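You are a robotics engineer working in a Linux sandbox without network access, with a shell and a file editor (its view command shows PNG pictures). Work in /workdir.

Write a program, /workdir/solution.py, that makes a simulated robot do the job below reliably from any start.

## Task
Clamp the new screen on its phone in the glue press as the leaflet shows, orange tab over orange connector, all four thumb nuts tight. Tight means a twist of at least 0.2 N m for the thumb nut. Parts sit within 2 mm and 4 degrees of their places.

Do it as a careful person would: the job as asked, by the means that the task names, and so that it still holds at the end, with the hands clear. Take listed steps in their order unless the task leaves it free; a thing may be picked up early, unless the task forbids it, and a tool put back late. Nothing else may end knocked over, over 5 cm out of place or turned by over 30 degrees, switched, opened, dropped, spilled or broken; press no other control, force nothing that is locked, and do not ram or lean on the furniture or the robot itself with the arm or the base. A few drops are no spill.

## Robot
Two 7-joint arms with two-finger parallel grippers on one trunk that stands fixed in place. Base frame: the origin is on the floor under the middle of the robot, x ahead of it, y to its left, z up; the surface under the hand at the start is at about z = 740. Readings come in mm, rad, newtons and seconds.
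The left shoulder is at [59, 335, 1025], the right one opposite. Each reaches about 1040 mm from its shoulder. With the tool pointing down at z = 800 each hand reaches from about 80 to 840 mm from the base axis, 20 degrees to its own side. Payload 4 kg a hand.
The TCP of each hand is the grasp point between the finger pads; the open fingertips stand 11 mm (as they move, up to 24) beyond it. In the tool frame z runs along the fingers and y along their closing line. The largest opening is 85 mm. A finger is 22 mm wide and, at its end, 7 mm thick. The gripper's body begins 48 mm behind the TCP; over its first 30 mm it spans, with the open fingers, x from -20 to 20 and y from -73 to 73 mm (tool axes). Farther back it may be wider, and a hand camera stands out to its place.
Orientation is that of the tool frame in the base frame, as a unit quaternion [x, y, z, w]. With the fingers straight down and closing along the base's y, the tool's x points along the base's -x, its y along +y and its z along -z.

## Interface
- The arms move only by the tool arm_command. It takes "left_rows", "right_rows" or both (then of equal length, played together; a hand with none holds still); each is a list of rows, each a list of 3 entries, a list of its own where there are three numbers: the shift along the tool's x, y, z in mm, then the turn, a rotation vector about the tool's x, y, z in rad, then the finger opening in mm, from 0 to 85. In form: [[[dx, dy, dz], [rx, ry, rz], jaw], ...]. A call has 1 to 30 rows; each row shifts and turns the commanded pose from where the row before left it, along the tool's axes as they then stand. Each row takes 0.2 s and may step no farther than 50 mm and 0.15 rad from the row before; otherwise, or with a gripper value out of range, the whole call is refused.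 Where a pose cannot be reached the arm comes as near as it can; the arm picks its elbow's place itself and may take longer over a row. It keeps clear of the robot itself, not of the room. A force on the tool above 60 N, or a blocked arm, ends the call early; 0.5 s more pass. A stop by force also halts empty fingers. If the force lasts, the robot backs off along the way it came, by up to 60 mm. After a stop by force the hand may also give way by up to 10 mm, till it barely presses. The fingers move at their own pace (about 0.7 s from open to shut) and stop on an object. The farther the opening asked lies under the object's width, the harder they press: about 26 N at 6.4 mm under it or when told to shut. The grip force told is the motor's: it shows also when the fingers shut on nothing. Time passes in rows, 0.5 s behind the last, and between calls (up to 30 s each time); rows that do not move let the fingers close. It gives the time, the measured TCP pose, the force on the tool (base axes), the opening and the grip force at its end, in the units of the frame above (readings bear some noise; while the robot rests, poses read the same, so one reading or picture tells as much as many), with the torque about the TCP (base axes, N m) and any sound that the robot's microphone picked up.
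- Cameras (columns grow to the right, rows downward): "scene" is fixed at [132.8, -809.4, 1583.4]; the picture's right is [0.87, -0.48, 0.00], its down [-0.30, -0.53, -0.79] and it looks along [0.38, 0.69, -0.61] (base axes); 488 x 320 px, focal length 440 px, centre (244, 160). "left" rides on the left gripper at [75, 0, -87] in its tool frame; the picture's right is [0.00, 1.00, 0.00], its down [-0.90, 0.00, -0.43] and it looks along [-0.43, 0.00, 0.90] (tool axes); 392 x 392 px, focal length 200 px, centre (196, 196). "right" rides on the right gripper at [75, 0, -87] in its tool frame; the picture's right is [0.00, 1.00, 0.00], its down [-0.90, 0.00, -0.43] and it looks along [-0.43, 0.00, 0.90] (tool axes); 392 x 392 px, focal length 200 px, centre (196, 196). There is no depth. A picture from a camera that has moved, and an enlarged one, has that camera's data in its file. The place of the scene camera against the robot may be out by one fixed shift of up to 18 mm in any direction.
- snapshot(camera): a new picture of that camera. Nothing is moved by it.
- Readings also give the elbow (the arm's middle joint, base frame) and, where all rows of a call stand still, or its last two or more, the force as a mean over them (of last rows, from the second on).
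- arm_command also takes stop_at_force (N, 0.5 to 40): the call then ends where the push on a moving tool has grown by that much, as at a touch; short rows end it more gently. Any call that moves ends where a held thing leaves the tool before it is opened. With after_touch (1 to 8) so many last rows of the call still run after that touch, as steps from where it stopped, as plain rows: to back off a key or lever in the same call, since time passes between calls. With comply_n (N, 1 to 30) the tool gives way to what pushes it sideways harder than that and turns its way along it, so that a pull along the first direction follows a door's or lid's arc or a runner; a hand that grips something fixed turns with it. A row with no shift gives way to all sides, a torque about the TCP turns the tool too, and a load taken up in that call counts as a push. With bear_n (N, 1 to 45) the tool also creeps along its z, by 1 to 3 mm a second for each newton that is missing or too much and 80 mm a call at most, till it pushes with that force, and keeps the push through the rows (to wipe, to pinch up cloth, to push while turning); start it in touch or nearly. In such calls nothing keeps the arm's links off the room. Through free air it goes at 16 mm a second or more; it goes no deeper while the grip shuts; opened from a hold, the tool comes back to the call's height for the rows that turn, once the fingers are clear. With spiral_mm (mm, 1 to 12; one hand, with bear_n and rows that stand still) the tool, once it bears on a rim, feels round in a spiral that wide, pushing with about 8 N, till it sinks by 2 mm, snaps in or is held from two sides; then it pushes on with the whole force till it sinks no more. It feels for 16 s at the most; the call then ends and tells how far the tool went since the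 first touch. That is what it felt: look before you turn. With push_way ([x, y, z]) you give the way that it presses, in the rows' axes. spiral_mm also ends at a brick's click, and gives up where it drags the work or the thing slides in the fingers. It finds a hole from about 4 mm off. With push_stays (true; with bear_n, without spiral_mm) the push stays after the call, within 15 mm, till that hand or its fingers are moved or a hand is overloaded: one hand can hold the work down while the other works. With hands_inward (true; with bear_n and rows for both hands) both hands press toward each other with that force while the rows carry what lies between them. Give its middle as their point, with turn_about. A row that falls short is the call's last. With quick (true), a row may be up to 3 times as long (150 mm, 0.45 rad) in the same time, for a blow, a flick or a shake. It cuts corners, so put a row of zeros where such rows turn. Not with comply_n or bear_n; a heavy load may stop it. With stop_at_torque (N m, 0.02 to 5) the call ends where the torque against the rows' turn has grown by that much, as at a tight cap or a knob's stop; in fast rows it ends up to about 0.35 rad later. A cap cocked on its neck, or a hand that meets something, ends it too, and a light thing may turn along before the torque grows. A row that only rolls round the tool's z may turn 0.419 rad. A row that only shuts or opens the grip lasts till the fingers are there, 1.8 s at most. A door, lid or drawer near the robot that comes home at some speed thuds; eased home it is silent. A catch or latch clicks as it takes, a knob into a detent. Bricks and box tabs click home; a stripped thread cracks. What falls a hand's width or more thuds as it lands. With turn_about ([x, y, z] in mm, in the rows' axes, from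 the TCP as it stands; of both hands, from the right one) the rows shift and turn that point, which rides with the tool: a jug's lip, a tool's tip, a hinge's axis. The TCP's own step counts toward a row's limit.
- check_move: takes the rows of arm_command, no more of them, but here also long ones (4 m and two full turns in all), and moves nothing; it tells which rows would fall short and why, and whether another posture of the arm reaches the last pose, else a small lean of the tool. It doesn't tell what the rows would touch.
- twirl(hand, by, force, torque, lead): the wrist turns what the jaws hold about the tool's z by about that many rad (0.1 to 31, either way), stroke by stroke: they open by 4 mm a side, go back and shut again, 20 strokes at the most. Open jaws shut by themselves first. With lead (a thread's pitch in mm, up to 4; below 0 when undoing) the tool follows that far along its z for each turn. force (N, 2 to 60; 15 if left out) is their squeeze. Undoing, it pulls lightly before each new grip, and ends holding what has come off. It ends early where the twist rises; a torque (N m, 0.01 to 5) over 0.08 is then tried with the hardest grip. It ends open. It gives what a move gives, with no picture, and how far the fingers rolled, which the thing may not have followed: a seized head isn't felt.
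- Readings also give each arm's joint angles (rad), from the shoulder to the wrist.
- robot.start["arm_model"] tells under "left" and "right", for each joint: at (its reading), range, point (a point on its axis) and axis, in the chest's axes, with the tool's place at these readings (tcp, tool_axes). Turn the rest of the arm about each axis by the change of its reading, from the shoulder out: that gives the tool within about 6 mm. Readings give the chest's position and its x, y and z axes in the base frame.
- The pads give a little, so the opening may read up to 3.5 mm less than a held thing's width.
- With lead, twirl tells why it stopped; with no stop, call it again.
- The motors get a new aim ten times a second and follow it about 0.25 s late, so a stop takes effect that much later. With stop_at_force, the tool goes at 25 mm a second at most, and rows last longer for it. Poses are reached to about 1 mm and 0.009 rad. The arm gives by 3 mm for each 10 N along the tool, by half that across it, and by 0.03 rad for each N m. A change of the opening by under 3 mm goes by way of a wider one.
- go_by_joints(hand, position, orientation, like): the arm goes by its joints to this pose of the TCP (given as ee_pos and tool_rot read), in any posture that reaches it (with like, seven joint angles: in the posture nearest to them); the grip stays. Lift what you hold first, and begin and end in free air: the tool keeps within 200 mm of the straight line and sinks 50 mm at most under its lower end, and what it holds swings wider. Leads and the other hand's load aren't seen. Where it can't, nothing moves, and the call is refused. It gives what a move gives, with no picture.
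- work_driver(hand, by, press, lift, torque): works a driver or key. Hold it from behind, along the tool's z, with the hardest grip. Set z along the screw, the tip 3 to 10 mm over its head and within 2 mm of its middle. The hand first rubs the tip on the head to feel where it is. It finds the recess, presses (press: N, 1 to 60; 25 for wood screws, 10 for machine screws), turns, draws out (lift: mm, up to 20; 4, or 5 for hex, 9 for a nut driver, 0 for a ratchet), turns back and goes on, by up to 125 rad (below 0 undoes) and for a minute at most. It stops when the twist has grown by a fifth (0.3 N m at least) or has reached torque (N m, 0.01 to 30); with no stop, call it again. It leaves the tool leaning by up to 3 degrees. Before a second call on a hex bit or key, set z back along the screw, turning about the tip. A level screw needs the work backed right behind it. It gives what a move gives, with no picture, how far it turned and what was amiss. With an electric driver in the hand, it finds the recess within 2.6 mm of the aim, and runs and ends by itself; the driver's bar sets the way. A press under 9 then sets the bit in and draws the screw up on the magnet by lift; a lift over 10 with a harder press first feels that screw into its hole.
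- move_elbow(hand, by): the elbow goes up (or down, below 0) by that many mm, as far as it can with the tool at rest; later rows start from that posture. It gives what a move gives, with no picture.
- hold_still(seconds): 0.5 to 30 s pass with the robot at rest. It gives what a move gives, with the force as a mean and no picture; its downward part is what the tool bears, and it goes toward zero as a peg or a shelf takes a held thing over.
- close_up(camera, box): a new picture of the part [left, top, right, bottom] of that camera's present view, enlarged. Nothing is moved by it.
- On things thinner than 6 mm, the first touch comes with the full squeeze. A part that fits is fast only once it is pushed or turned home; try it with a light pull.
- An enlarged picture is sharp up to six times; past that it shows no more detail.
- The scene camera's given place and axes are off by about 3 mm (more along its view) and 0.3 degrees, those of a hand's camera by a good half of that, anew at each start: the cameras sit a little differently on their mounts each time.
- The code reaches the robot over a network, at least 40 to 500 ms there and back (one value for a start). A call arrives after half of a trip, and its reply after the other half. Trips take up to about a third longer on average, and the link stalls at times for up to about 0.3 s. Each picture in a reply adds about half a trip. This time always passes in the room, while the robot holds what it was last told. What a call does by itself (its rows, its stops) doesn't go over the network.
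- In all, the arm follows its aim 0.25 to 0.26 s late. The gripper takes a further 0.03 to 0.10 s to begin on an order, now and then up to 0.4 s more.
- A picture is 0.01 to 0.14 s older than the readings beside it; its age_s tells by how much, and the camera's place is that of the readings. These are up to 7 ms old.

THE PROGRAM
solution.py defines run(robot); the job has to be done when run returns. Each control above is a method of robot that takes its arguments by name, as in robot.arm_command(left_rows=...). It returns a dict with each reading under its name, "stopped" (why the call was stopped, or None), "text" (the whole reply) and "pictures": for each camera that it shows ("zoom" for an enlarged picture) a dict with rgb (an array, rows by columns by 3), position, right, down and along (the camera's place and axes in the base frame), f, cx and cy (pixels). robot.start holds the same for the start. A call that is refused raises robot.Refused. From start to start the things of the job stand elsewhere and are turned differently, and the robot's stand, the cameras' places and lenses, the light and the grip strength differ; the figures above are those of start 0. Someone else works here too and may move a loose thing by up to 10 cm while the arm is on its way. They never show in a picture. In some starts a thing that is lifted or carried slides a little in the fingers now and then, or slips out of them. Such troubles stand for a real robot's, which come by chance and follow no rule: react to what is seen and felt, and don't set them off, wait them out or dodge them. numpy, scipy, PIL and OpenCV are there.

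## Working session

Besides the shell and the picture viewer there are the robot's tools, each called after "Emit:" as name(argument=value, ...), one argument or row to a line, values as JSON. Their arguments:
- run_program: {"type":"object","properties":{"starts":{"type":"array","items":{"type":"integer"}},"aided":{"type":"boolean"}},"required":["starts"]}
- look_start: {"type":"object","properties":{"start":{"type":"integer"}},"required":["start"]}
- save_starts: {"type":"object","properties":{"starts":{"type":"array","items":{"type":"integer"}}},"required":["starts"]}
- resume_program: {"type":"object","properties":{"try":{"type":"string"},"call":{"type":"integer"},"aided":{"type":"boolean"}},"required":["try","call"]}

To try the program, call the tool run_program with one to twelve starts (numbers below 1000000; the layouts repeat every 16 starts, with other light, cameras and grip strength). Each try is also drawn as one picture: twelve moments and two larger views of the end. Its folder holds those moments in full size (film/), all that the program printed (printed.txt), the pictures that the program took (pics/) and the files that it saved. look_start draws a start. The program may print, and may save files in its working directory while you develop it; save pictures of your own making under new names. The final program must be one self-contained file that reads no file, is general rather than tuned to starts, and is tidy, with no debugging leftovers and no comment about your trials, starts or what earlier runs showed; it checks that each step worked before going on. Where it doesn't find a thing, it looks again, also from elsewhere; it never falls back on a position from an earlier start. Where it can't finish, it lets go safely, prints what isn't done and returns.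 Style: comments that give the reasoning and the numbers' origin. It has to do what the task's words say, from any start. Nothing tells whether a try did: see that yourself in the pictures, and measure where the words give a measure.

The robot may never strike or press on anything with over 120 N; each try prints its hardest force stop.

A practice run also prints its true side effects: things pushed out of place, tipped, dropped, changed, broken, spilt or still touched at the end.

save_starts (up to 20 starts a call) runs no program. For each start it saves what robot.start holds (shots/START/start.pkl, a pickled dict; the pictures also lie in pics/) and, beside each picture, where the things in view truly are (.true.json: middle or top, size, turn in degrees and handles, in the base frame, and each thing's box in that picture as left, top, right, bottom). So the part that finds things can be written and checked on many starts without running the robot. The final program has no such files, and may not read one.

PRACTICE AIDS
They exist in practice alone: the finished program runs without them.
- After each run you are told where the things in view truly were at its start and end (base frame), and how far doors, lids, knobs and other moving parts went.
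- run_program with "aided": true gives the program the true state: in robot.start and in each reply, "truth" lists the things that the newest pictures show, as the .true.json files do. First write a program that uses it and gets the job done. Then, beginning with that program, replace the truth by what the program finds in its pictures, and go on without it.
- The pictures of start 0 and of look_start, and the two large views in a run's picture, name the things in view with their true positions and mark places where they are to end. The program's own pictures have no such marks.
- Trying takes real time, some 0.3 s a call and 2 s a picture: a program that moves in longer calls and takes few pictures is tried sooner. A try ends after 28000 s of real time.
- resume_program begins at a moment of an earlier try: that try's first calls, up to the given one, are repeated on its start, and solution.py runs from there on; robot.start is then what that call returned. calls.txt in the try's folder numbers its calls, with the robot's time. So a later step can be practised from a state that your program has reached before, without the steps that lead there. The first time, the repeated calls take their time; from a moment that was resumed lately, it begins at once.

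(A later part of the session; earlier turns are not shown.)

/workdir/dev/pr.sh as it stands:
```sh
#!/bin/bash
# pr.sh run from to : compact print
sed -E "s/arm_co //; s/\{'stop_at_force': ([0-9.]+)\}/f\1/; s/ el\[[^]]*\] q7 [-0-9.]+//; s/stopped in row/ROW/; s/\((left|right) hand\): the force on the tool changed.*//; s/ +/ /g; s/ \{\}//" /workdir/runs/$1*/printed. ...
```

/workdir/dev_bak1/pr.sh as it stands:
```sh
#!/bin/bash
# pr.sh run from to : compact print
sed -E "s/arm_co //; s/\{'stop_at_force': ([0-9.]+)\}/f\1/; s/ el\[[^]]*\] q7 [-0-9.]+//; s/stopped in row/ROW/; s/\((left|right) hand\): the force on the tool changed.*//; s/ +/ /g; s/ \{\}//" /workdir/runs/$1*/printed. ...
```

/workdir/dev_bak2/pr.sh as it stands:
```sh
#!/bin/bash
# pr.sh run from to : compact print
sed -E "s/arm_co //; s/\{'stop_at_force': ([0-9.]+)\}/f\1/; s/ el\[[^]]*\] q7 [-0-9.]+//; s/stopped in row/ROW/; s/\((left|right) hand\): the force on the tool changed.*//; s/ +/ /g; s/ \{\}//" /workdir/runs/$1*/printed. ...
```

```bash
cd /workdir; grep -h -e "->" runs/014_start[135]/printed.txt | cut -c1-110 | grep -v nut; n=$(grep -n "TROUBLE" runs/014_start3/printed.txt | head -1 | cut -d: -f1); bash dev/pr.sh 014_start3 $((n-62)) $((n)) 130
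```

```text
   -> mould [ 0.13 -0.46  0.23] [624.62 150.06 752.06] yaw 89.90 tilt [ 0.01 -0.28]
   -> phone [ 1.13 -0.47  5.89] [624.61 149.06 757.71] yaw -89.98 tilt [-0.05 -0.26]
   -> screen [ 1.13 -0.47 12.8 ] [624.61 149.06 764.63] yaw -89.98 tilt [0. 0.]
   -> pressure pad [ 0.99 -0.31 16.02] [624.76 149.2  767.85] yaw 90.15 tilt [-0.1   0.13]
   -> pressure pad [ 0.99 -0.31 16.02] [624.76 149.2  767.85] yaw 90.15 tilt [-0.1   0.13]
   -> press plate [ 0.31  0.56 25.19] [625.64 149.88 777.02] yaw 89.76 tilt [-0.    0.02]
   -> rubber buffer [-42.75  46.74  33.04] [671.84 192.91 784.87] yaw -72.52 tilt [-0.03  0.01]
   -> rubber buffer [44.02 46.53 32.86] [671.59 106.14 784.69] yaw -65.10 tilt [ 0.01 -0.04]
   -> rubber buffer [-43.54 -46.32  32.95] [578.78 193.75 784.78] yaw -149.67 tilt [-0.02 -0.03]
   -> rubber buffer [ 44.54 -46.84  32.89] [578.21 105.67 784.71] yaw -49.93 tilt [-0.01  0.  ]
   -> mould [ 0.4  -0.24  0.38] [624.85  99.77 752.12] yaw -90.08 tilt [-0.05 -0.22]
   -> phone [ 0.78 -0.34  5.82] [624.75  99.4  757.56] yaw -90.12 tilt [-0.07 -0.22]
   -> screen [ 0.41 -0.43 12.8 ] [624.65  99.77 764.54] yaw -90.04 tilt [0. 0.]
   -> pressure pad [ 0.88  0.2  16.06] [625.29  99.3  767.8 ] yaw 90.26 tilt [-0.19  0.01]
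   -> pressure pad [ 0.88  0.2  16.06] [625.29  99.3  767.8 ] yaw 90.26 tilt [-0.19  0.01]
   -> press plate [ 0.35 -0.23 25.04] [624.85  99.83 776.78] yaw 90.08 tilt [0.03 0.1 ]
   -> rubber buffer [-43.93  46.65  32.94] [671.72 144.12 784.68] yaw -61.90 tilt [-0.03 -0.03]
   -> rubber buffer [43.86 46.5  32.93] [671.59  56.32 784.67] yaw -69.12 tilt [-0.02 -0.04]
   -> rubber buffer [-44.05 -46.69  32.84] [578.38 144.22 784.58] yaw -139.72 tilt [-0.02 -0.  ]
   -> rubber buffer [ 44.1  -46.4   32.72] [578.69  56.07 784.46] yaw 32.49 tilt [-0.02 -0.01]
   -> mould [0.24 0.07 0.13] [724.97  49.66 751.86] yaw 89.99 tilt [ 0.02 -0.13]
   -> phone [0.13 0.4  5.59] [725.3   49.76 757.31] yaw -89.97 tilt [ 0.03 -0.19]
 plan rubber buffer [ 437.45 -216.24] right cost 0.03 lean 0 hold [ 0. 0. 25.99] rolls 2.59 3.14
 #216 t361.7 r n18 f6.0 p[ 435.3 -214.8 779.8] w27.8 g0.0 F[0. 0.2 0.7] T[0.01 0.04 0. ] 
 fit rubber buffer v[215, 217] [ 437.38 -216.14 739.74] yaw -89.99 tilt [ 0. -0.] share 0.99 moved [-0.1 -0.07 0. ]
 fit rubber buffer v[217] [ 437.23 -216.11 739.66] yaw -89.99 tilt [0. 0.01] share 1.00 moved [-0.03 -0.15 -0.08]
 #218 t364.1 r n5 f4 p[ 436. -215.5 764.9] w27.8 g0.1 F[ 0.2 1.2 -0.4] T[-0.02 0.03 0. ] 
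 #219 t365.1 r n1 f3 p[ 436.7 -215.5 765.5] w27.8 g0.1 F[-0.9 -0.6 0.8] T[-0.04 0.03 0.03] 
 #220 t366.1 r n1 f3 p[ 436.5 -215.7 765. ] w27.8 g0.1 F[0. 0. 1.] T[-0.02 0. 0.01] 
 #221 t367.0 r n1 f3 p[ 435.9 -216.3 766.1] w27.8 g0.1 F[ 0.5 -0.1 -0.4] T[-0.01 -0.01 0. ] 
 #222 t368.0 r n1 f3 p[ 436.7 -215.8 766. ] w27.8 g0.0 F[-0.4 0.2 0.2] T[0. 0.02 0.02] 
 #223 t369.4 r n1 p[ 436.7 -215.7 766. ] w18.0 g33.2 F[ 0.3 -0.5 0.3] T[0. 0. 0.] 
 #224 t370.5 r n2 p[ 436.3 -215.6 848. ] w18.0 g33.5 F[-0.3 0.9 0.7] T[ 0.04 -0.02 0. ] 
 #225 t373.2 r n9 p[578.1 141.6 852.5] w18.0 g33.7 F[0. 0. 0.] T[-0.02 0. -0.03] 
 fit rubber buffer v[226] [578.12 142.19 825.59] yaw -32.48 tilt [0.02 0.2 ] share 1.00 moved [-0.7 -0.09 0. ]
 #227 t375.5 r n5 f6.0 p[576.6 145.4 827.3] w18.0 g33.6 F[ 0.1 -0.4 -0.9] T[-0.01 0. 0.04] 
 fit rubber buffer v[228] [576.77 146.2 801.1 ] yaw -32.54 tilt [ 0.48 -0.32] share 1.00 moved [-0.01 0.04 0.05]
 #229 t377.0 r n1 f6.0 p[577.9 144.5 827. ] w18.0 g33.4 F[0. 0.1 0.4] T[ 0.02 0. -0.02] 
 #230 t377.9 r n1 f3 p[577.8 144.7 827. ] w18.0 g32.8 F[ 0.4 0.3 -0.4] T[ 0.03 -0.03 -0.02] 
 #231 t378.9 r n1 f3 p[577.8 144.7 826.8] w18.0 g32.5 F[-0.5 -0.1 -0.4] T[-0.04 0.01 -0.03] 
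 #232 t379.9 r n1 f3 p[577.8 144.8 827. ] w18.0 g33.4 F[-0.7 0.7 0.2] T[ 0.01 -0.03 -0.03] 
 #233 t380.9 r n1 f3 p[577.8 144.8 827. ] w18.0 g33.1 F[0. 0.8 1. ] T[ 0. -0.01 -0.02] 
 #234 t381.8 r n1 f3 p[577.8 144.7 827.9] w18.0 g32.7 F[-0.2 0.2 -0.7] T[ 0.03 0.02 -0.02] 
 #235 t382.8 r n1 f3 p[578. 143.8 827.8] w18.0 g33.1 F[-0.2 -0.2 -0.4] T[ 0.02 -0.03 -0.03] 
 #236 t383.7 r n1 f3 p[579. 143.2 827.8] w18.0 g33.8 F[ 0.2 -0.4 -1. ] T[ 0.02 -0.03 -0.03] 
 #237 t384.9 r n1 f3 p[578.4 143.3 827.4] w18.0 g33.0 F[-0.1 -0.3 0.4] T[-0.02 0.01 0.03] 
 #238 t386.5 r n4 f3.0 p[578. 144.1 824.3] w18.0 g33.2 F[-0.7 -0.3 0.3] T[-0.05 0.03 0.01] 
 #239 t389.0 r n12 f6 p[578.2 144.1 817.8] w18.0 g33.2 F[-0.3 -0.7 0.9] T[-0.02 0.02 0.01] ROW 9 
 #240 t390.4 r n3 f6.0 p[578.3 144.1 828.7] w18.0 g33.7 F[ 0.9 0. -0.9] T[-0.02 0. -0.01] 
 fit rubber buffer v[241] [578.56 144.49 802.11] yaw -32.42 tilt [0.33 0.14] share 1.00 moved [-0.01 -0.01 -0. ]
 #242 t392.1 r n1 f6.0 p[578.4 144. 828.4] w18.0 g33.4 F[-0.3 0.2 -0.8] T[0.02 0. 0. ] 
 #243 t393.0 r n1 f3 p[578.1 143.6 827.7] w18.0 g33.4 F[-1.2 0.9 -0.1] T[ 0.03 0. -0.02] 
 #244 t394.5 r n4 f3.0 p[578.1 143.7 824.2] w18.0 g32.8 F[-0.2 0.4 0.3] T[ 0.03 -0.02 0.04] 
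 #245 t397.0 r n12 f6 p[578.1 143.9 817.6] w18.0 g33.7 F[-0.4 1.3 1.2] T[ 0. -0.01 -0.01] ROW 9 
 #246 t398.6 r n3 f6.0 p[579.7 143.4 828.8] w18.0 g32.8 F[ 0.7 0.4 -0.4] T[-0.01 0.01 -0.04] 
 fit rubber buffer v[247] [579.76 144.4 802.11] yaw -32.42 tilt [ 0.16 -0.44] share 1.00 moved [-0. 0.01 0.01]
 #248 t400.1 r n1 f6.0 p[579.6 143.4 828.5] w18.0 g32.9 F[-0.1 0.1 0.4] T[-0.03 0.02 0. ] 
 #249 t401.1 r n1 f3 p[578.2 143.2 828.5] w18.0 g33.7 F[ 0.4 -1. 0.4] T[-0.01 0.02 -0.03] 
 #250 t402.7 r n4 f3.0 p[578. 143.1 824.8] w18.0 g33.2 F[ 0.4 0.2 -0.4] T[-0.04 0.01 0.04] 
 #251 t405.3 r n12 f6 p[578.1 143.4 816.7] w18.0 g32.8 F[ 0.3 -0.8 0.2] T[-0.03 0.01 0. ] ROW 9 
 #252 t406.7 r n3 f6.0 p[578.4 143.8 830.3] w18.0 g33.1 F[ 0.1 0.1 -0.6] T[ 0.02 0. -0.01] 
 fit rubber buffer v[253] [579.06 143.84 803.83] yaw -32.43 tilt [0.19 0.07] share 0.97 moved [-0.01 -0.01 -0.01]
 #254 t408.2 r n1 f6.0 p[578. 144.3 828.2] w18.0 g32.8 F[0. 0.3 0.2] T[0.02 0. 0.01] 
 #255 t409.1 r n1 f3 p[577.9 144.1 828.7] w18.0 g33.8 F[-0.3 -0.6 -0.1] T[-0.01 -0.02 0.05] 
 #256 t410.1 r n1 f3 p[577.6 142.9 828.7] w18.0 g33.3 F[ 0.6 0. -0.4] T[ 0.03 0.02 -0.02] 
 #257 t411.1 r n1 f3 p[577.3 143.8 828.6] w18.0 g32.5 F[ 0. -0.2 0.5] T[ 0.05 -0.01 -0.01] 
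 #258 t412.6 r n4 f3.0 p[577.4 144.1 824.7] w18.0 g33.4 F[-0.4 0.7 0.3] T[ 0.05 -0.01 0.01] 
 #259 t415.3 r n12 f6 p[577.7 143.9 816.8] w18.0 g33.4 F[0.4 0.3 0.1] T[-0.03 -0.04 -0.02] ROW 10 
 #260 t416.8 r n3 f6.0 p[577.3 143.8 829.8] w18.0 g33.7 F[-0.3 0.3 -0.3] T[0. 0. 0.] 
 fit rubber buffer v[261] [577.88 144.43 803.6 ] yaw -32.42 tilt [0.31 0.1 ] share 0.97 moved [-0.01 -0.01 -0. ]
 #262 t418.2 r n1 f6.0 p[578.3 143.8 827.7] w18.0 g33.7 F[ 0.9 -0.7 -0.5] T[-0.01 0.01 -0.01] 
 #263 t419.9 r n4 f3.0 p[578.2 143.9 826.3] w18.0 g33.7 F[-0.3 -0.3 2.2] T[ 0.01 0. -0.03] 
 #264 t422.7 r n13 f6 p[577.8 143.6 817.2] w18.0 g33.0 F[ 0. 0. -0.2] T[ 0. 0.01 -0.01] ROW 10 
 #265 t424.1 r n3 f6.0 p[578.2 143.8 829.6] w18.0 g33.4 F[-0.4 -0.1 0.1] T[-0.04 -0.04 -0.01] 
 fit rubber buffer v[266] [578.43 144.71 803.2 ] yaw -32.92 tilt [ 0.24 -0.27] share 0.97 moved [-0.01 -0.01 -0. ]
 #267 t425.8 r n1 f6.0 p[578.1 142.9 829.3] w18.0 g32.9 F[ 0.7 -0.1 0.2] T[0.05 0.02 0. ] 
 #268 t426.7 r n1 f3 p[576.9 143.4 827.4] w18.0 g33.4 F[ 0.6 0.3 -0.2] T[ 0.02 0.02 -0.01] 
 #269 t427.7 r n1 f3 p[576.9 143.2 828.6] w18.0 g33.4 F[0. 0.4 0.3] T[0.01 0. 0. ] 
 #270 t428.6 r n1 f3 p[577. 143.2 828.7] w18.0 g33.4 F[-0.4 -0.1 -0.3] T[ 0.02 0.02 -0.04] 
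 #271 t429.6 r n1 f3 p[578.1 142.6 828.4] w18.0 g33.4 F[ 0. -0.2 0.1] T[ 0. 0.02 -0.02] 
 #272 t431.1 r n4 f3.0 p[577.8 143.7 824.5] w18.0 g33.5 F[ 0.3 -0.3 -0.1] T[0.03 0.02 0. ] 
 #273 t433.9 r n12 f6 p[578.1 143.2 817.7] w18.0 g33.2 F[-1.2 0.4 1. ] T[-0.04 0.02 -0.02] ROW 10 
 #274 t435.4 r n3 f6.0 p[578. 143.1 828.9] w18.0 g33.4 F[ 0.5 0.1 -0.3] T[-0.02 -0.01 0.02] 
 fit rubber buffer v[275] [578.33 144.21 802.2 ] yaw -32.63 tilt [ 0.14 -0.25] share 0.97 moved [-0. 0. 0.01]
 TROUBLE the rubber buffer does not go into its place call 275
```

```bash
cd /workdir; wc -l dev/*.py; cat dev/p1_model.py dev/p2_vision.py
```

```text
    60 dev/an1.py
    28 dev/an2.py
    39 dev/an3.py
    41 dev/an4.py
    20 dev/an5.py
    41 dev/an6.py
    53 dev/base0.py
    16 dev/build.py
    11 dev/ed.py
   101 dev/hooks.py
    11 dev/layouts.py
    40 dev/off.py
   318 dev/p1_model.py
   278 dev/p2_vision.py
   205 dev/p3_arm.py
   294 dev/p4_plan.py
   504 dev/p5_job.py
    31 dev/t1.py
    19 dev/t10.py
    19 dev/t2.py
     8 dev/t3.py
    39 dev/t4.py
    10 dev/t5.py
     6 dev/t6.py
    17 dev/t7.py
    10 dev/t8.py
    12 dev/t9.py
    53 dev/x1.py
     8 dev/x2.py
    28 dev/x3.py
  2320 total
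"""Clamp a new screen on its phone in the glue press.

The leaflet's order is: mould, phone, screen, pressure pad, press plate, four rubber buffers,
four thumb nuts. The hand cameras first survey the bench and are calibrated on the press. Each
part is then looked at closely, gripped, measured in the fingers, lowered by feel and looked at
again in its place. Last, the nuts are tightened crosswise against the wrist's torque reading.

Lengths are in mm, angles in rad, forces in N. A pose is a 4 x 4 matrix in the base frame.
"""
from dataclasses import dataclass
from functools import lru_cache
from itertools import product

import cv2
import numpy as np
from scipy.ndimage import gaussian_filter1d, map_coordinates
from scipy.spatial.transform import Rotation

# ------------------------------------------------------------------------------------------------
# Poses
# ------------------------------------------------------------------------------------------------

UP = np.array([0.0, 0.0, 1.0])


def rotation(vector):
    return cv2.Rodrigues(np.array(vector, float))[0]


def pose_of(position=(0, 0, 0), axes=np.eye(3)):
    pose = np.eye(4)
    pose[:3, :3], pose[:3, 3] = axes, position
    return pose


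def level_pose(x=0.0, y=0.0, z=0.0, yaw=0.0):
    return pose_of((x, y, z), rotation(yaw * UP))


def shifted(pose, shift):
    """The pose moved along the base axes."""
    return pose_of(pose[:3, 3] + shift, pose[:3, :3])


def nudged(pose, change):
    """The pose after a shift and a turn (six numbers) along its own axes."""
    return pose @ pose_of(change[:3], rotation(change[3:]))


def raised(pose, height):
    return shifted(pose, height * UP)


def change_between(pose, other):
    """The shift and turn that nudge the one pose into the other."""
    step = inverse(pose) @ other
    return np.r_[step[:3, 3], Rotation.from_matrix(step[:3, :3]).as_rotvec()]


def inverse(pose):
    return np.linalg.inv(pose)


def carry(pose, points):
    """Points given in the pose's own frame, in the frame that the pose is given in."""
    return np.asarray(points, float) @ pose[:3, :3].T + pose[:3, 3]


def yaw_of(pose):
    return np.arctan2(pose[1, 0], pose[0, 0])


def tilt_of(pose):
    return np.arccos(np.clip(pose[2, 2], -1, 1))


def wrapped(angle, period=2 * np.pi):
    return (angle + period / 2) % period - period / 2


def apart(pose, other):
    """Distance as seen from above."""
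    return np.linalg.norm(pose[:2, 3] - other[:2, 3])


def ramp(value, low, high):
    return np.clip((value - low) / (high - low), 0, 1)


# ------------------------------------------------------------------------------------------------
# The parts. Outlines were measured in calibrated close-ups, heights by touch. A part's frame has
# its origin in the middle of its underside, x along its length (towards the orange end) and z up.
# ------------------------------------------------------------------------------------------------

@dataclass
class Edges:
    """Points on edges that have one colour on their inner side."""
    colour: str
    points: np.ndarray   # x, y
    normals: np.ndarray  # pointing outward
    section: list        # corners of the wall under these points: (mm outward, z)


def side(colour, start, end, section, pitch=5.0):
    """A straight edge; the inside lies to the left on the way from start to end."""
    start, end = np.array(start, float), np.array(end, float)
    length = np.linalg.norm(end - start)
    points = np.linspace(start, end, max(3, int(length / pitch) + 1))
    dx, dy = (end - start) / length
    return Edges(colour, points, np.tile([dy, -dx], (len(points), 1)), section)


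def joined(pieces):
    return Edges(pieces[0].colour, np.vstack([p.points for p in pieces]),
                 np.vstack([p.normals for p in pieces]), pieces[0].section)


def rectangle(colour, x0, x1, y, section, corner=2.0, pitch=5.0):
    return joined([side(colour, (x0 + corner, -y), (x1 - corner, -y), section, pitch),
                   side(colour, (x1, corner - y), (x1, y - corner), section, pitch),
                   side(colour, (x1 - corner, y), (x0 + corner, y), section, pitch),
                   side(colour, (x0, y - corner), (x0, corner - y), section, pitch)])


def circle(colour, radius, section, count=48, middle=(0, 0)):
    angles = np.arange(count) * 2 * np.pi / count
    normals = np.stack([np.cos(angles), np.sin(angles)], 1)
    return Edges(colour, np.add(middle, radius * normals), normals, section)


def mirrored(edges):
    """The edges and their mirror images in the other three quadrants."""
    return joined([Edges(edges.colour, edges.points * sign, edges.normals * sign, edges.section)
                   for sign in ((1, 1), (-1, 1), (1, -1), (-1, -1))])


def wall(height):
    return [(0, 0), (0, height)]


def rounded(height, radius, foot=0.0):
    """A wall whose upper edge is rounded."""
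    arc = np.linspace(0, np.pi / 2, 5)
    return [(0, foot), *zip(radius * (np.cos(arc) - 1), height + radius * (np.sin(arc) - 1))]


def printed(z):
    return [(0, z)]


@dataclass(eq=False)
class Kind:
    """What is known beforehand about one sort of part."""
    name: str
    size: tuple            # length, width, height
    edges: list
    spot: tuple            # colour and x, y of a patch from which the search for it starts
    period: float = np.pi  # it is the same after this turn; 0 for a round part
    grip: float = 0.0      # width between the fingers
    tips: float = 0.0      # height of the fingertips over its underside when it is gripped
    posts: tuple = ()      # x, y, radius and top of round things that stand on it

    @property
    def round(self):
        return self.period == 0


QUADRANTS = [(1, 1), (-1, -1), (1, -1), (-1, 1)]  # crosswise, the order for tightening

# The press's frame lies in the top of its base, with x along the phone.
BASE_HEIGHT = 12.0
STUDS = [(44.0 * a, 46.5 * b) for a, b in QUADRANTS]
RIVETS = [(77.0 * a, 55.0 * b) for a, b in QUADRANTS]
STUD_HEIGHT, SHOULDER_HEIGHT, GUIDE_HEIGHT = 49.1, 22.0, 4.0
BOARD_HEIGHT, PEDESTAL_HEIGHT = 5.7, 12.7  # the parts board, and its rests for phone and screen
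MOULD_FLOOR, PHONE_FLOOR = 5.5, 7.3
KNOB_TOP = 32.0
PITCH = 1.0  # M6 thread

RIVET_EDGES = joined([circle('metal', 3.9, printed(0.4), 16, rivet) for rivet in RIVETS])
PRESS = Kind('press', (174, 130, 0), spot=('metal', RIVETS[0]),
             edges=[RIVET_EDGES, rectangle('shaded', -87, 87, 65, printed(0), 8, 12)],
             posts=tuple((*stud, *post) for stud in STUDS
                         for post in ((3, STUD_HEIGHT), (6, SHOULDER_HEIGHT))))
BOARD = Kind('parts board', (160, 270, BOARD_HEIGHT), spot=('metal', (65, 120)),
             edges=[rectangle('metal', -80, 80, 135, wall(BOARD_HEIGHT), 8, 12)])
MOULD = Kind('mould', (126, 60, 9.5), spot=('green', (0, 0)), grip=60, tips=1.5, edges=[
    mirrored(side('green', (38, 29.9), (2, 29.9), wall(5))),
    mirrored(side('green', (57, 29.9), (45, 29.9), wall(8.5), 4)),
    mirrored(side('green', (62.9, 1), (62.9, 5), wall(5))),
    mirrored(side('green', (62.9, 13), (62.9, 25), wall(5) + [(-1.2, 8.5)], 4))])
PHONE = Kind('phone', (116, 52, 8.6), spot=('yellow', (47, 0)), period=2 * np.pi, grip=52, tips=1.8,
             edges=[rectangle('yellow', 39.65, 53.8, 9.0, printed(PHONE_FLOOR), pitch=2.5),
                    rectangle('dark', -19.85, 33.9, 20.0, printed(PHONE_FLOOR)),
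                    rectangle('green', -49.75, -24.0, 20.0, printed(PHONE_FLOOR), pitch=4)])
SCREEN = Kind('screen', (112.6, 48.6, 2.6), spot=('yellow', (50, 0)), period=2 * np.pi, grip=48.6,
              tips=-0.4, edges=[
                  rectangle('yellow', 43.7, 56.1, 9.05, printed(2.7), pitch=2),
                  mirrored(side('dark', (51, 24.3), (2, 24.3), printed(2.6))),
                  mirrored(side('dark', (56.1, 12), (56.1, 20), printed(2.6), 2.5)),
                  side('dark', (-56.1, 9), (-56.1, -9), printed(2.6), 3)])
PAD = Kind('pressure pad', (112, 48, 9), spot=('red', (0, 0)), grip=48, tips=2.0,
           edges=[rectangle('red', -56, 56, 24, rounded(9, 2), 5, 4)])
PLATE = Kind('press plate', (132, 120, 8), spot=('dark', (0, 0)), grip=26, tips=12.0,
             posts=((0, 0, 13, KNOB_TOP),),
             edges=[rectangle('pale', -66, 66, 60, rounded(8, 1.6), 4),
                    circle('dark', 12.7, [(0, 16), (0, 30.2)], 24)])
BUFFER = Kind('rubber buffer', (18, 18, 10), spot=('yellow', (0, 0)), period=0, grip=18, tips=1.8,
              edges=[circle('yellow', 8.95, wall(9.8))])
# The nut's head has twelve sides, 26 mm across the corners, and stands on a neck 4 mm high.
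NUT = Kind('thumb nut', (26, 26, 14), spot=('dark', (0, 0)), period=0, grip=26, tips=2.5,
           edges=[circle('dark', 12.65, [(0, 4.2), (0, 13.7)])])

NEEDED = {MOULD: 1, PHONE: 1, SCREEN: 1, PAD: 1, PLATE: 1, BUFFER: 4, NUT: 4}  # in leaflet order
# The heights of their undersides over the press's base.
PHONE_LEVEL, SCREEN_LEVEL, PAD_LEVEL, PLATE_LEVEL, BUFFER_LEVEL, NUT_LEVEL = np.cumsum(
    [MOULD_FLOOR, PHONE_FLOOR] + [kind.size[2] for kind in (SCREEN, PAD, PLATE, BUFFER)])


@dataclass(eq=False)
class Part:
    kind: Kind
    pose: np.ndarray

    @property
    def top(self):
        posts = [self.pose[2, 3] + top for *_, top in self.kind.posts]
        return max([*self.corners()[:, 2], *posts])

    def corners(self, margin=0.0):
        """The corners of a box round the part."""
        length, width, height = self.kind.size
        return carry(self.pose, [(a * (length / 2 + margin), b * (width / 2 + margin), z)
                                 for a, b in QUADRANTS for z in (0, height)])

    def beside(self, points):
        """How far points lie outside the part's outline (below 0: inside), and how far over it."""
        local = carry(inverse(self.pose), points)
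        length, width, height = self.kind.size
        if self.kind.round:
            return np.hypot(local[..., 0], local[..., 1]) - length / 2, local[..., 2] - height
        out = abs(local[..., :2]) - (length / 2, width / 2)
        return (np.linalg.norm(np.maximum(out, 0), axis=-1) + np.minimum(out.max(-1), 0),
                local[..., 2] - height)

    def clearance(self, points):
        """How near the points come to the part, if within 8 mm. Heights count fourfold, being known that much
        better than places."""
        points = points[points[:, 2] < self.top + 2]
        if len(points) == 0:
            return 8.0
        aside, over = self.beside(points)
        gaps = [np.maximum(aside, 4 * over).min()]
        local = carry(inverse(self.pose), points)
        for x, y, radius, top in self.kind.posts:
            aside = np.hypot(local[:, 0] - x, local[:, 1] - y) - radius
            gaps.append(np.maximum(aside, 4 * (local[:, 2] - top)).min())
        return min(gaps)


# ------------------------------------------------------------------------------------------------
# The hand, in the tool's frame
# ------------------------------------------------------------------------------------------------

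TOOL_DOWN = np.diag([-1.0, 1.0, -1.0])
CAMERA_PITCH = np.arctan2(0.43, 0.9028)
NOMINAL_MOUNT = pose_of((75, 0, -87.5), np.array([
    [0, 1, 0], [-np.cos(CAMERA_PITCH), 0, -np.sin(CAMERA_PITCH)],
    [-np.sin(CAMERA_PITCH), 0, np.cos(CAMERA_PITCH)]]).T)
FINGER_HALF_WIDTH = 11.0


def tip_reach(opening):
    """How far the fingertips stand beyond the TCP. They swing on a link 57.5 mm long, whose end
    stands 37 mm out when they are open: 10.8 mm then, 23.9 mm when they are shut."""
    return 10.8 + np.sqrt(57.5 ** 2 - (37 - (85 - opening) / 2) ** 2) - 44.0


def prism(x_range, outline):
    """The 2 x 2 x 2 corners of a body with a four-sided outline in y and z."""
    return np.array([[(x, y, z) for y, z in outline] for x in x_range], float).reshape(2, 2, 2, 3)


def block(x_range, y_range, z_range):
    return prism(x_range, list(product(y_range, z_range)))


def finger_bodies(opening):
    """The pad, its carrier and the links of both fingers."""
    tip, face = tip_reach(opening), opening / 2
    one = [block((-FINGER_HALF_WIDTH, FINGER_HALF_WIDTH), (face, face + 7.5), (tip - 38, tip)),
           prism((-13.5, 13.5), [(face + 3, tip - 48), (face + 6, tip - 19),
                                 (face + 28, tip - 48), (face + 12, tip - 19)]),
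           prism((-20, 20), [(7, -78), (face + 2, tip - 39), (70, -78), (face + 31, tip - 46)])]
    return one + [body * (1, -1, 1) for body in one]


PALM = block((-20, 20), (-45, 45), (-78, -48))
HOUSING = block((-40, 40), (-45, 45), (-140, -78))
CAMERA_BODY = block((50, 105), (-25, 25), (-118, -78))


def filled(body, pitch):
    """Points all through a body, no farther apart than the pitch."""
    for axis in range(3):
        first, last = np.moveaxis(body, axis, 0)
        count = int(np.ceil(np.linalg.norm(last - first, axis=-1).max() / pitch)) + 1
        body = np.linspace(first, last, count, axis=axis)
    return body.reshape(-1, 3)


@lru_cache(maxsize=None)
def hand_points(opening, shut):
    """Points of the hand as it shuts from one opening to another."""
    fingers = [filled(body, 6) for width in (opening, shut) for body in finger_bodies(width)]
    return np.vstack(fingers + [filled(body, 20) for body in (PALM, HOUSING, CAMERA_BODY)])


# ------------------------------------------------------------------------------------------------
# Pictures
# ------------------------------------------------------------------------------------------------

def likeness(colour, rgb):
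    """How much pixels look like a colour, about 0 to 1. The pixels are scaled so that the bench's
    blue channel is 1. Shares of the channel sum are used, as they hardly depend on the light:
    blue less red is about 0.33 on the bench and the press, 0.2 on the clear plate and 0 on grey."""
    red, green, blue = np.moveaxis(rgb / (rgb.sum(-1, keepdims=True) + 0.05), -1, 0)
    if colour == 'green':
        return ramp(green - np.maximum(red, blue), 0.04, 0.14)
    if colour == 'red':
        return ramp(red - np.maximum(green, blue), 0.18, 0.30)
    if colour == 'yellow':
        return ramp(np.minimum(red, green) - blue, 0.08, 0.20)
    if colour == 'pale':  # only the step from one side of an edge to the other has a meaning
        return (0.4 - (blue - red)) / 0.08
    if colour == 'shaded':  # likewise
        return -np.log(rgb.max(-1) + 0.02) / 0.3
    bluish = ramp(blue - red, 0.10, 0.24)
    if colour == 'blue':
        return bluish
    if colour == 'metal':
        return (1 - bluish) * ramp(rgb.min(-1), 0.15, 0.3)
    return ramp(rgb.max(-1), 0.7, 0.35) * (1 - 0.9 * bluish) * ramp(np.ptp(rgb, axis=-1), 0.3, 0.15)


def stated_tool(picture):
    """The tool's pose as a picture's data give it; its axes are finer than the readings'."""
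    axes = np.stack([picture['right'], picture['down'], picture['along']], 1)
    stated = pose_of(picture['position'], Rotation.from_matrix(axes).as_matrix())
    return stated @ inverse(NOMINAL_MOUNT)


class Camera:
    """A hand camera's calibration."""

    def __init__(self, picture, tool):
        self.mount = NOMINAL_MOUNT
        self.shifts = []
        self.note(picture, tool)
        rgb = picture['rgb'].astype(float)
        bench = rgb[(rgb[..., 2] > 1.6 * rgb[..., 0]) & (rgb[..., 2] > 60)]
        self.level = np.median(bench[:, 2]) if len(bench) else 200.0

    def note(self, picture, tool):
        """The place that a picture states and the TCP's reading differ by a fixed shift of about
        1 mm. Its median over all pictures so far is taken as the bias."""
        self.shifts.append(stated_tool(picture)[:3, 3] - tool[:3, 3])
        self.bias = np.median(self.shifts, axis=0)


class View:
    """A picture of a hand camera, with what is needed to measure in it."""

    def __init__(self, picture, camera, opening):
        self.camera, self.opening = camera, opening
        self.rgb = picture['rgb'].astype(np.float32) / np.float32(camera.level)
        self.focus = picture['f']
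        self.centre = np.array([picture['cx'], picture['cy']]) - 0.5  # pixel middles are at +0.5
        self.stated_tool = stated_tool(picture)
        self.hidden = np.zeros(self.rgb.shape[:2], np.uint8)
        for body in finger_bodies(opening) + [PALM]:
            self.hide(carry(self.tool, body.reshape(-1, 3)))

    @property
    def tool(self):
        return shifted(self.stated_tool, -self.camera.bias)

    @property
    def pose(self):
        return self.tool @ self.camera.mount

    def project(self, points):
        local = carry(inverse(self.pose), points)
        return local[..., :2] / np.maximum(local[..., 2:], 1) * self.focus + self.centre

    def hide(self, points):
        """Leaves out what lies behind the convex body with these corners."""
        hull = cv2.convexHull(np.clip(self.project(points), -2e4, 2e4).round().astype(np.int32))
        cv2.fillConvexPoly(self.hidden, hull, 1)
        cv2.polylines(self.hidden, [hull], True, 1, 1 + int(self.focus / 150))

    def shows(self, pixels):
        at = [pixels[..., 1], pixels[..., 0]]
        return map_coordinates(self.hidden, at, order=0, mode='constant', cval=1) == 0

    def colours(self, pixels):
        at = [pixels[..., 1], pixels[..., 0]]
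        return np.stack([map_coordinates(self.rgb[..., c], at, order=1, mode='nearest')
                         for c in range(3)], -1)


# ------------------------------------------------------------------------------------------------
# Coarse search: the bench as seen from straight above
# ------------------------------------------------------------------------------------------------

MAP_CORNER = np.array([230.0, -480.0])  # with MAP_SIZE: all that the hands reach on the bench
MAP_SIZE = (760, 1120)                  # one cell a millimetre


def look_up(grid, points):
    """The values of a map at base-frame points."""
    rows = np.clip(points[..., 0] - MAP_CORNER[0] + 0.5, 0, MAP_SIZE[0] - 1).astype(np.int32)
    columns = np.clip(points[..., 1] - MAP_CORNER[1] + 0.5, 0, MAP_SIZE[1] - 1).astype(np.int32)
    return grid[rows, columns]


def map_points(z):
    """The base-frame point of each map cell, on the plane at height z."""
    return np.dstack([np.moveaxis(np.indices(MAP_SIZE), 0, -1) + MAP_CORNER, np.full(MAP_SIZE, z)])


def top_view(views, z):
    """The views laid on the plane at height z; each cell comes from the view most straight over
    it. Cells that no view shows are black, like the floor."""
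    rgb = np.zeros(MAP_SIZE + (3,), np.float32)
    best = np.full(MAP_SIZE, np.inf, np.float32)
    rows, columns = np.indices(MAP_SIZE, np.float32, sparse=True)
    on_plane = np.array([[0, 1, MAP_CORNER[0]], [1, 0, MAP_CORNER[1]], [0, 0, z], [0, 0, 1]])
    for view in views:
        lens = np.array([[view.focus, 0, view.centre[0]], [0, view.focus, view.centre[1]], [0, 0, 1]])
        warp = (lens @ inverse(view.pose)[:3] @ on_plane, MAP_SIZE[::-1])
        hidden = cv2.warpPerspective(view.hidden, *warp, borderValue=1,
                                     flags=cv2.WARP_INVERSE_MAP | cv2.INTER_NEAREST)
        colours = cv2.warpPerspective(view.rgb, *warp, borderMode=cv2.BORDER_REPLICATE,
                                      flags=cv2.WARP_INVERSE_MAP | cv2.INTER_LINEAR)
        x, y = view.pose[:2, 3] - MAP_CORNER
        offset = np.hypot(rows - x, columns - y)
        better = (hidden == 0) & (offset < best)
        rgb[better], best[better] = colours[better], offset[better]
    return cv2.GaussianBlur(rgb, (0, 0), 0.8)


def small_patches(patches, largest):
    """Drops the patches of more than so many square millimetres."""
    _, labels, stats, _ = cv2.connectedComponentsWithStats((patches > 0.4).astype(np.uint8))
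    return patches * (stats[labels, cv2.CC_STAT_AREA] < largest)


def search(kind, views, z):
    """Places where a part of this kind may lie on a surface at height z, as (score, pose), the
    best first. The score is the share of its edges that show the right change of colour."""
    rgb = top_view(views, z + kind.size[2] * 0.6)
    colour, spot = kind.spot
    maps = {c: likeness(c, rgb) for c in {colour} | {edges.colour for edges in kind.edges}}
    patches = maps[colour]
    if kind is PRESS:  # a rivet has 50 square mm; the board and the leaflet are grey too
        patches = small_patches(patches, 200)
    elif colour == 'dark':  # the screen has 5500; the floor is dark too
        patches = small_patches(patches, 9000)
    if kind.round:  # a ring's middle is its hole
        patches = cv2.blur(patches, (11, 11))
    step = 2 if kind.round or kind is PRESS else 5 if kind is BOARD else 3
    starts = np.argwhere(patches[::step, ::step] > 0.4) * step + MAP_CORNER
    if len(starts) == 0:
        return []
    span = 3.0 if kind in (PRESS, PHONE, SCREEN) else 4.5  # from an edge to the pixels compared
    found = []
    for yaw in np.arange(0, kind.period or 1e-3, np.radians(2 if kind is PRESS else 3)):
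        turn = rotation(yaw * UP)[:2, :2]
        middles = (starts - turn @ spot).astype(np.float32)
        steps = []
        for edges in kind.edges:
            thin = slice(None, None, 1 + len(edges.points) // 50)
            points, normals = edges.points[thin] @ turn.T, edges.normals[thin] @ turn.T
            inner, outer = [look_up(maps[edges.colour], middles[:, None] + (points + d * normals))
                            for d in (-span, span)]
            steps.append(np.clip(inner - outer, 0, 1))
        scores = np.hstack(steps).mean(1)
        found += [(scores[i], *middles[i], yaw) for i in np.flatnonzero(scores > 0.35)]
    found = np.array(sorted(found, reverse=True)).reshape(-1, 4)
    places = []
    while len(found) and len(places) < 16:
        score, x, y, yaw = found[0]
        near = np.linalg.norm(found[:, 1:3] - (x, y), axis=1) < 0.8 * kind.size[1]
        # The score has a flat top, so its middle is a better guess than its highest point.
        turns = wrapped(found[:, 3] - yaw, kind.period or 1)
        top = near & (found[:, 0] > score - 0.04) & (abs(turns) < 0.2)
        places.append((score, level_pose(*found[top, 1:3].mean(0), z, yaw + turns[top].mean())))
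        found = found[~near]
    return places


# ------------------------------------------------------------------------------------------------
# Fine measurement: fitting a part's edges to close-ups
# ------------------------------------------------------------------------------------------------

@dataclass
class Sighting:
    """Edge points of a part and the pixels at which one view shows them."""
    view: View
    points: np.ndarray   # in the part's frame
    pixels: np.ndarray
    normals: np.ndarray  # across the edge, in the picture
    scale: np.ndarray    # mm a pixel
    expected: int        # how many points ought to show

    def misses(self, pose):
        """How far, in mm, the edges of a part at this pose lie from those seen."""
        offsets = self.view.project(carry(pose, self.points)) - self.pixels
        return (offsets * self.normals).sum(1) * self.scale


def sight(edges, view, pose, reach):
    """Looks for the edges within reach (mm) of where a part at this pose would have them."""
    eye = carry(inverse(pose), view.pose[:3, 3])
    # Of a wall's corners, the one that the camera sees farthest out makes the outline.
    out, height = np.array(edges.section, float).T
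    eye_out = ((eye[:2] - edges.points) * edges.normals).sum(1)
    corner = np.argmax((out - eye_out[:, None]) / (eye[2] - height), axis=1)
    points = np.c_[edges.points + out[corner, None] * edges.normals, height[corner]]
    outward = np.c_[edges.normals, np.zeros(len(points))]
    pixels = view.project(carry(pose, points))
    along = view.project(carry(pose, points + 0.1 * np.cross(UP, outward))) - pixels
    along /= np.linalg.norm(along, axis=1, keepdims=True) + 1e-9
    across = np.stack([along[:, 1], -along[:, 0]], 1)
    away = view.project(carry(pose, points + 0.1 * outward)) - pixels
    across *= np.sign((away * across).sum(1))[:, None]
    scale = np.linalg.norm(points - eye, axis=1) / view.focus

    # Colour profiles across the edge in half pixels, each the mean of five lines.
    span = max(reach / np.median(scale), 2.0)
    steps = np.arange(-int(2 * span) - 6, int(2 * span) + 7) / 2
    lines = pixels[:, None] + steps[:, None] * across[:, None]
    profile = np.mean([view.colours(lines + d * along[:, None]) for d in (-2, -1, 0, 1, 2)], axis=0)
    clear = view.shows(lines)
    slope = np.linalg.norm(gaussian_filter1d(profile, 1.6, axis=1, order=1), axis=2)
    like = likeness(edges.colour, profile)
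    drop = np.clip(np.roll(like, 5, 1) - np.roll(like, -5, 1), 0, 1)
    before, after = np.roll(slope, 1, 1), np.roll(slope, -1, 1)
    usable = ((slope >= before) & (slope > after) & (drop > 0.2) & (slope > 0.006)
              & (abs(steps) <= span) & np.roll(clear, 5, 1) & np.roll(clear, -5, 1))
    merit = usable * np.sqrt(slope) * drop * np.exp(-0.5 * (steps / span) ** 2)
    best = (np.arange(len(points)), merit.argmax(1))
    seen = merit[best] > 0
    bend = np.maximum(2 * slope[best] - before[best] - after[best], 1e-9)
    peak = steps[best[1]] + 0.25 * (after[best] - before[best]) / bend  # top of the parabola
    due = clear[:, len(steps) // 2 - 5] & clear[:, len(steps) // 2 + 5]
    return Sighting(view, points[seen], (pixels + peak[:, None] * across)[seen], across[seen],
                    scale[seen], int((seen | due).sum()))


def robust_solve(misses, spread, tolerance, start):
    """The small changes that make misses(changes) least. spread is how large each is expected to
    be; misses well over the tolerance hardly count. Neighbouring edge points share their errors,
    so each counts as if it were good to twice the tolerance."""
    x, unit = start / spread, np.eye(len(spread))
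    for widen in (4, 2, 1, 1, 1):  # Gauss-Newton steps, with ever less patience for outliers
        now = misses(x * spread)
        slopes = np.stack([(misses((x + 1e-3 * step) * spread) - now) / 1e-3 for step in unit])
        weighted = slopes / (1 + (now / (widen * tolerance)) ** 2) / (2 * tolerance) ** 2
        x = x - np.linalg.solve(weighted @ slopes.T + unit, weighted @ now + x)
    return x * spread


def fit(kind, views, guess, spread, reach=7.0):
    """Refines a part's pose; spread is the guess's doubt along and about the part's own axes.
    Returns the pose and the share of the visible edges that lie within 0.5 mm or a pixel of it."""
    pose, share = guess, 0.0
    spread = np.array(spread, float)
    if kind.round:
        spread[5] = 1e-6
    for reach in (reach, 0.6 * reach, min(reach, 2.5), 1.2, 0.9):
        sightings = [sight(edges, view, pose, reach) for view in views for edges in kind.edges]
        if sum(len(s.points) for s in sightings) < 12:
            return guess, 0.0

        def misses(change):
            return np.concatenate([s.misses(nudged(guess, change)) for s in sightings])

        change = robust_solve(misses, spread, max(0.12, reach / 8), change_between(guess, pose))
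        pose = nudged(guess, change)
        close = abs(misses(change)) < np.concatenate([np.maximum(s.scale, 0.5) for s in sightings])
        share = close.sum() / sum(s.expected for s in sightings)
    return pose, share
```

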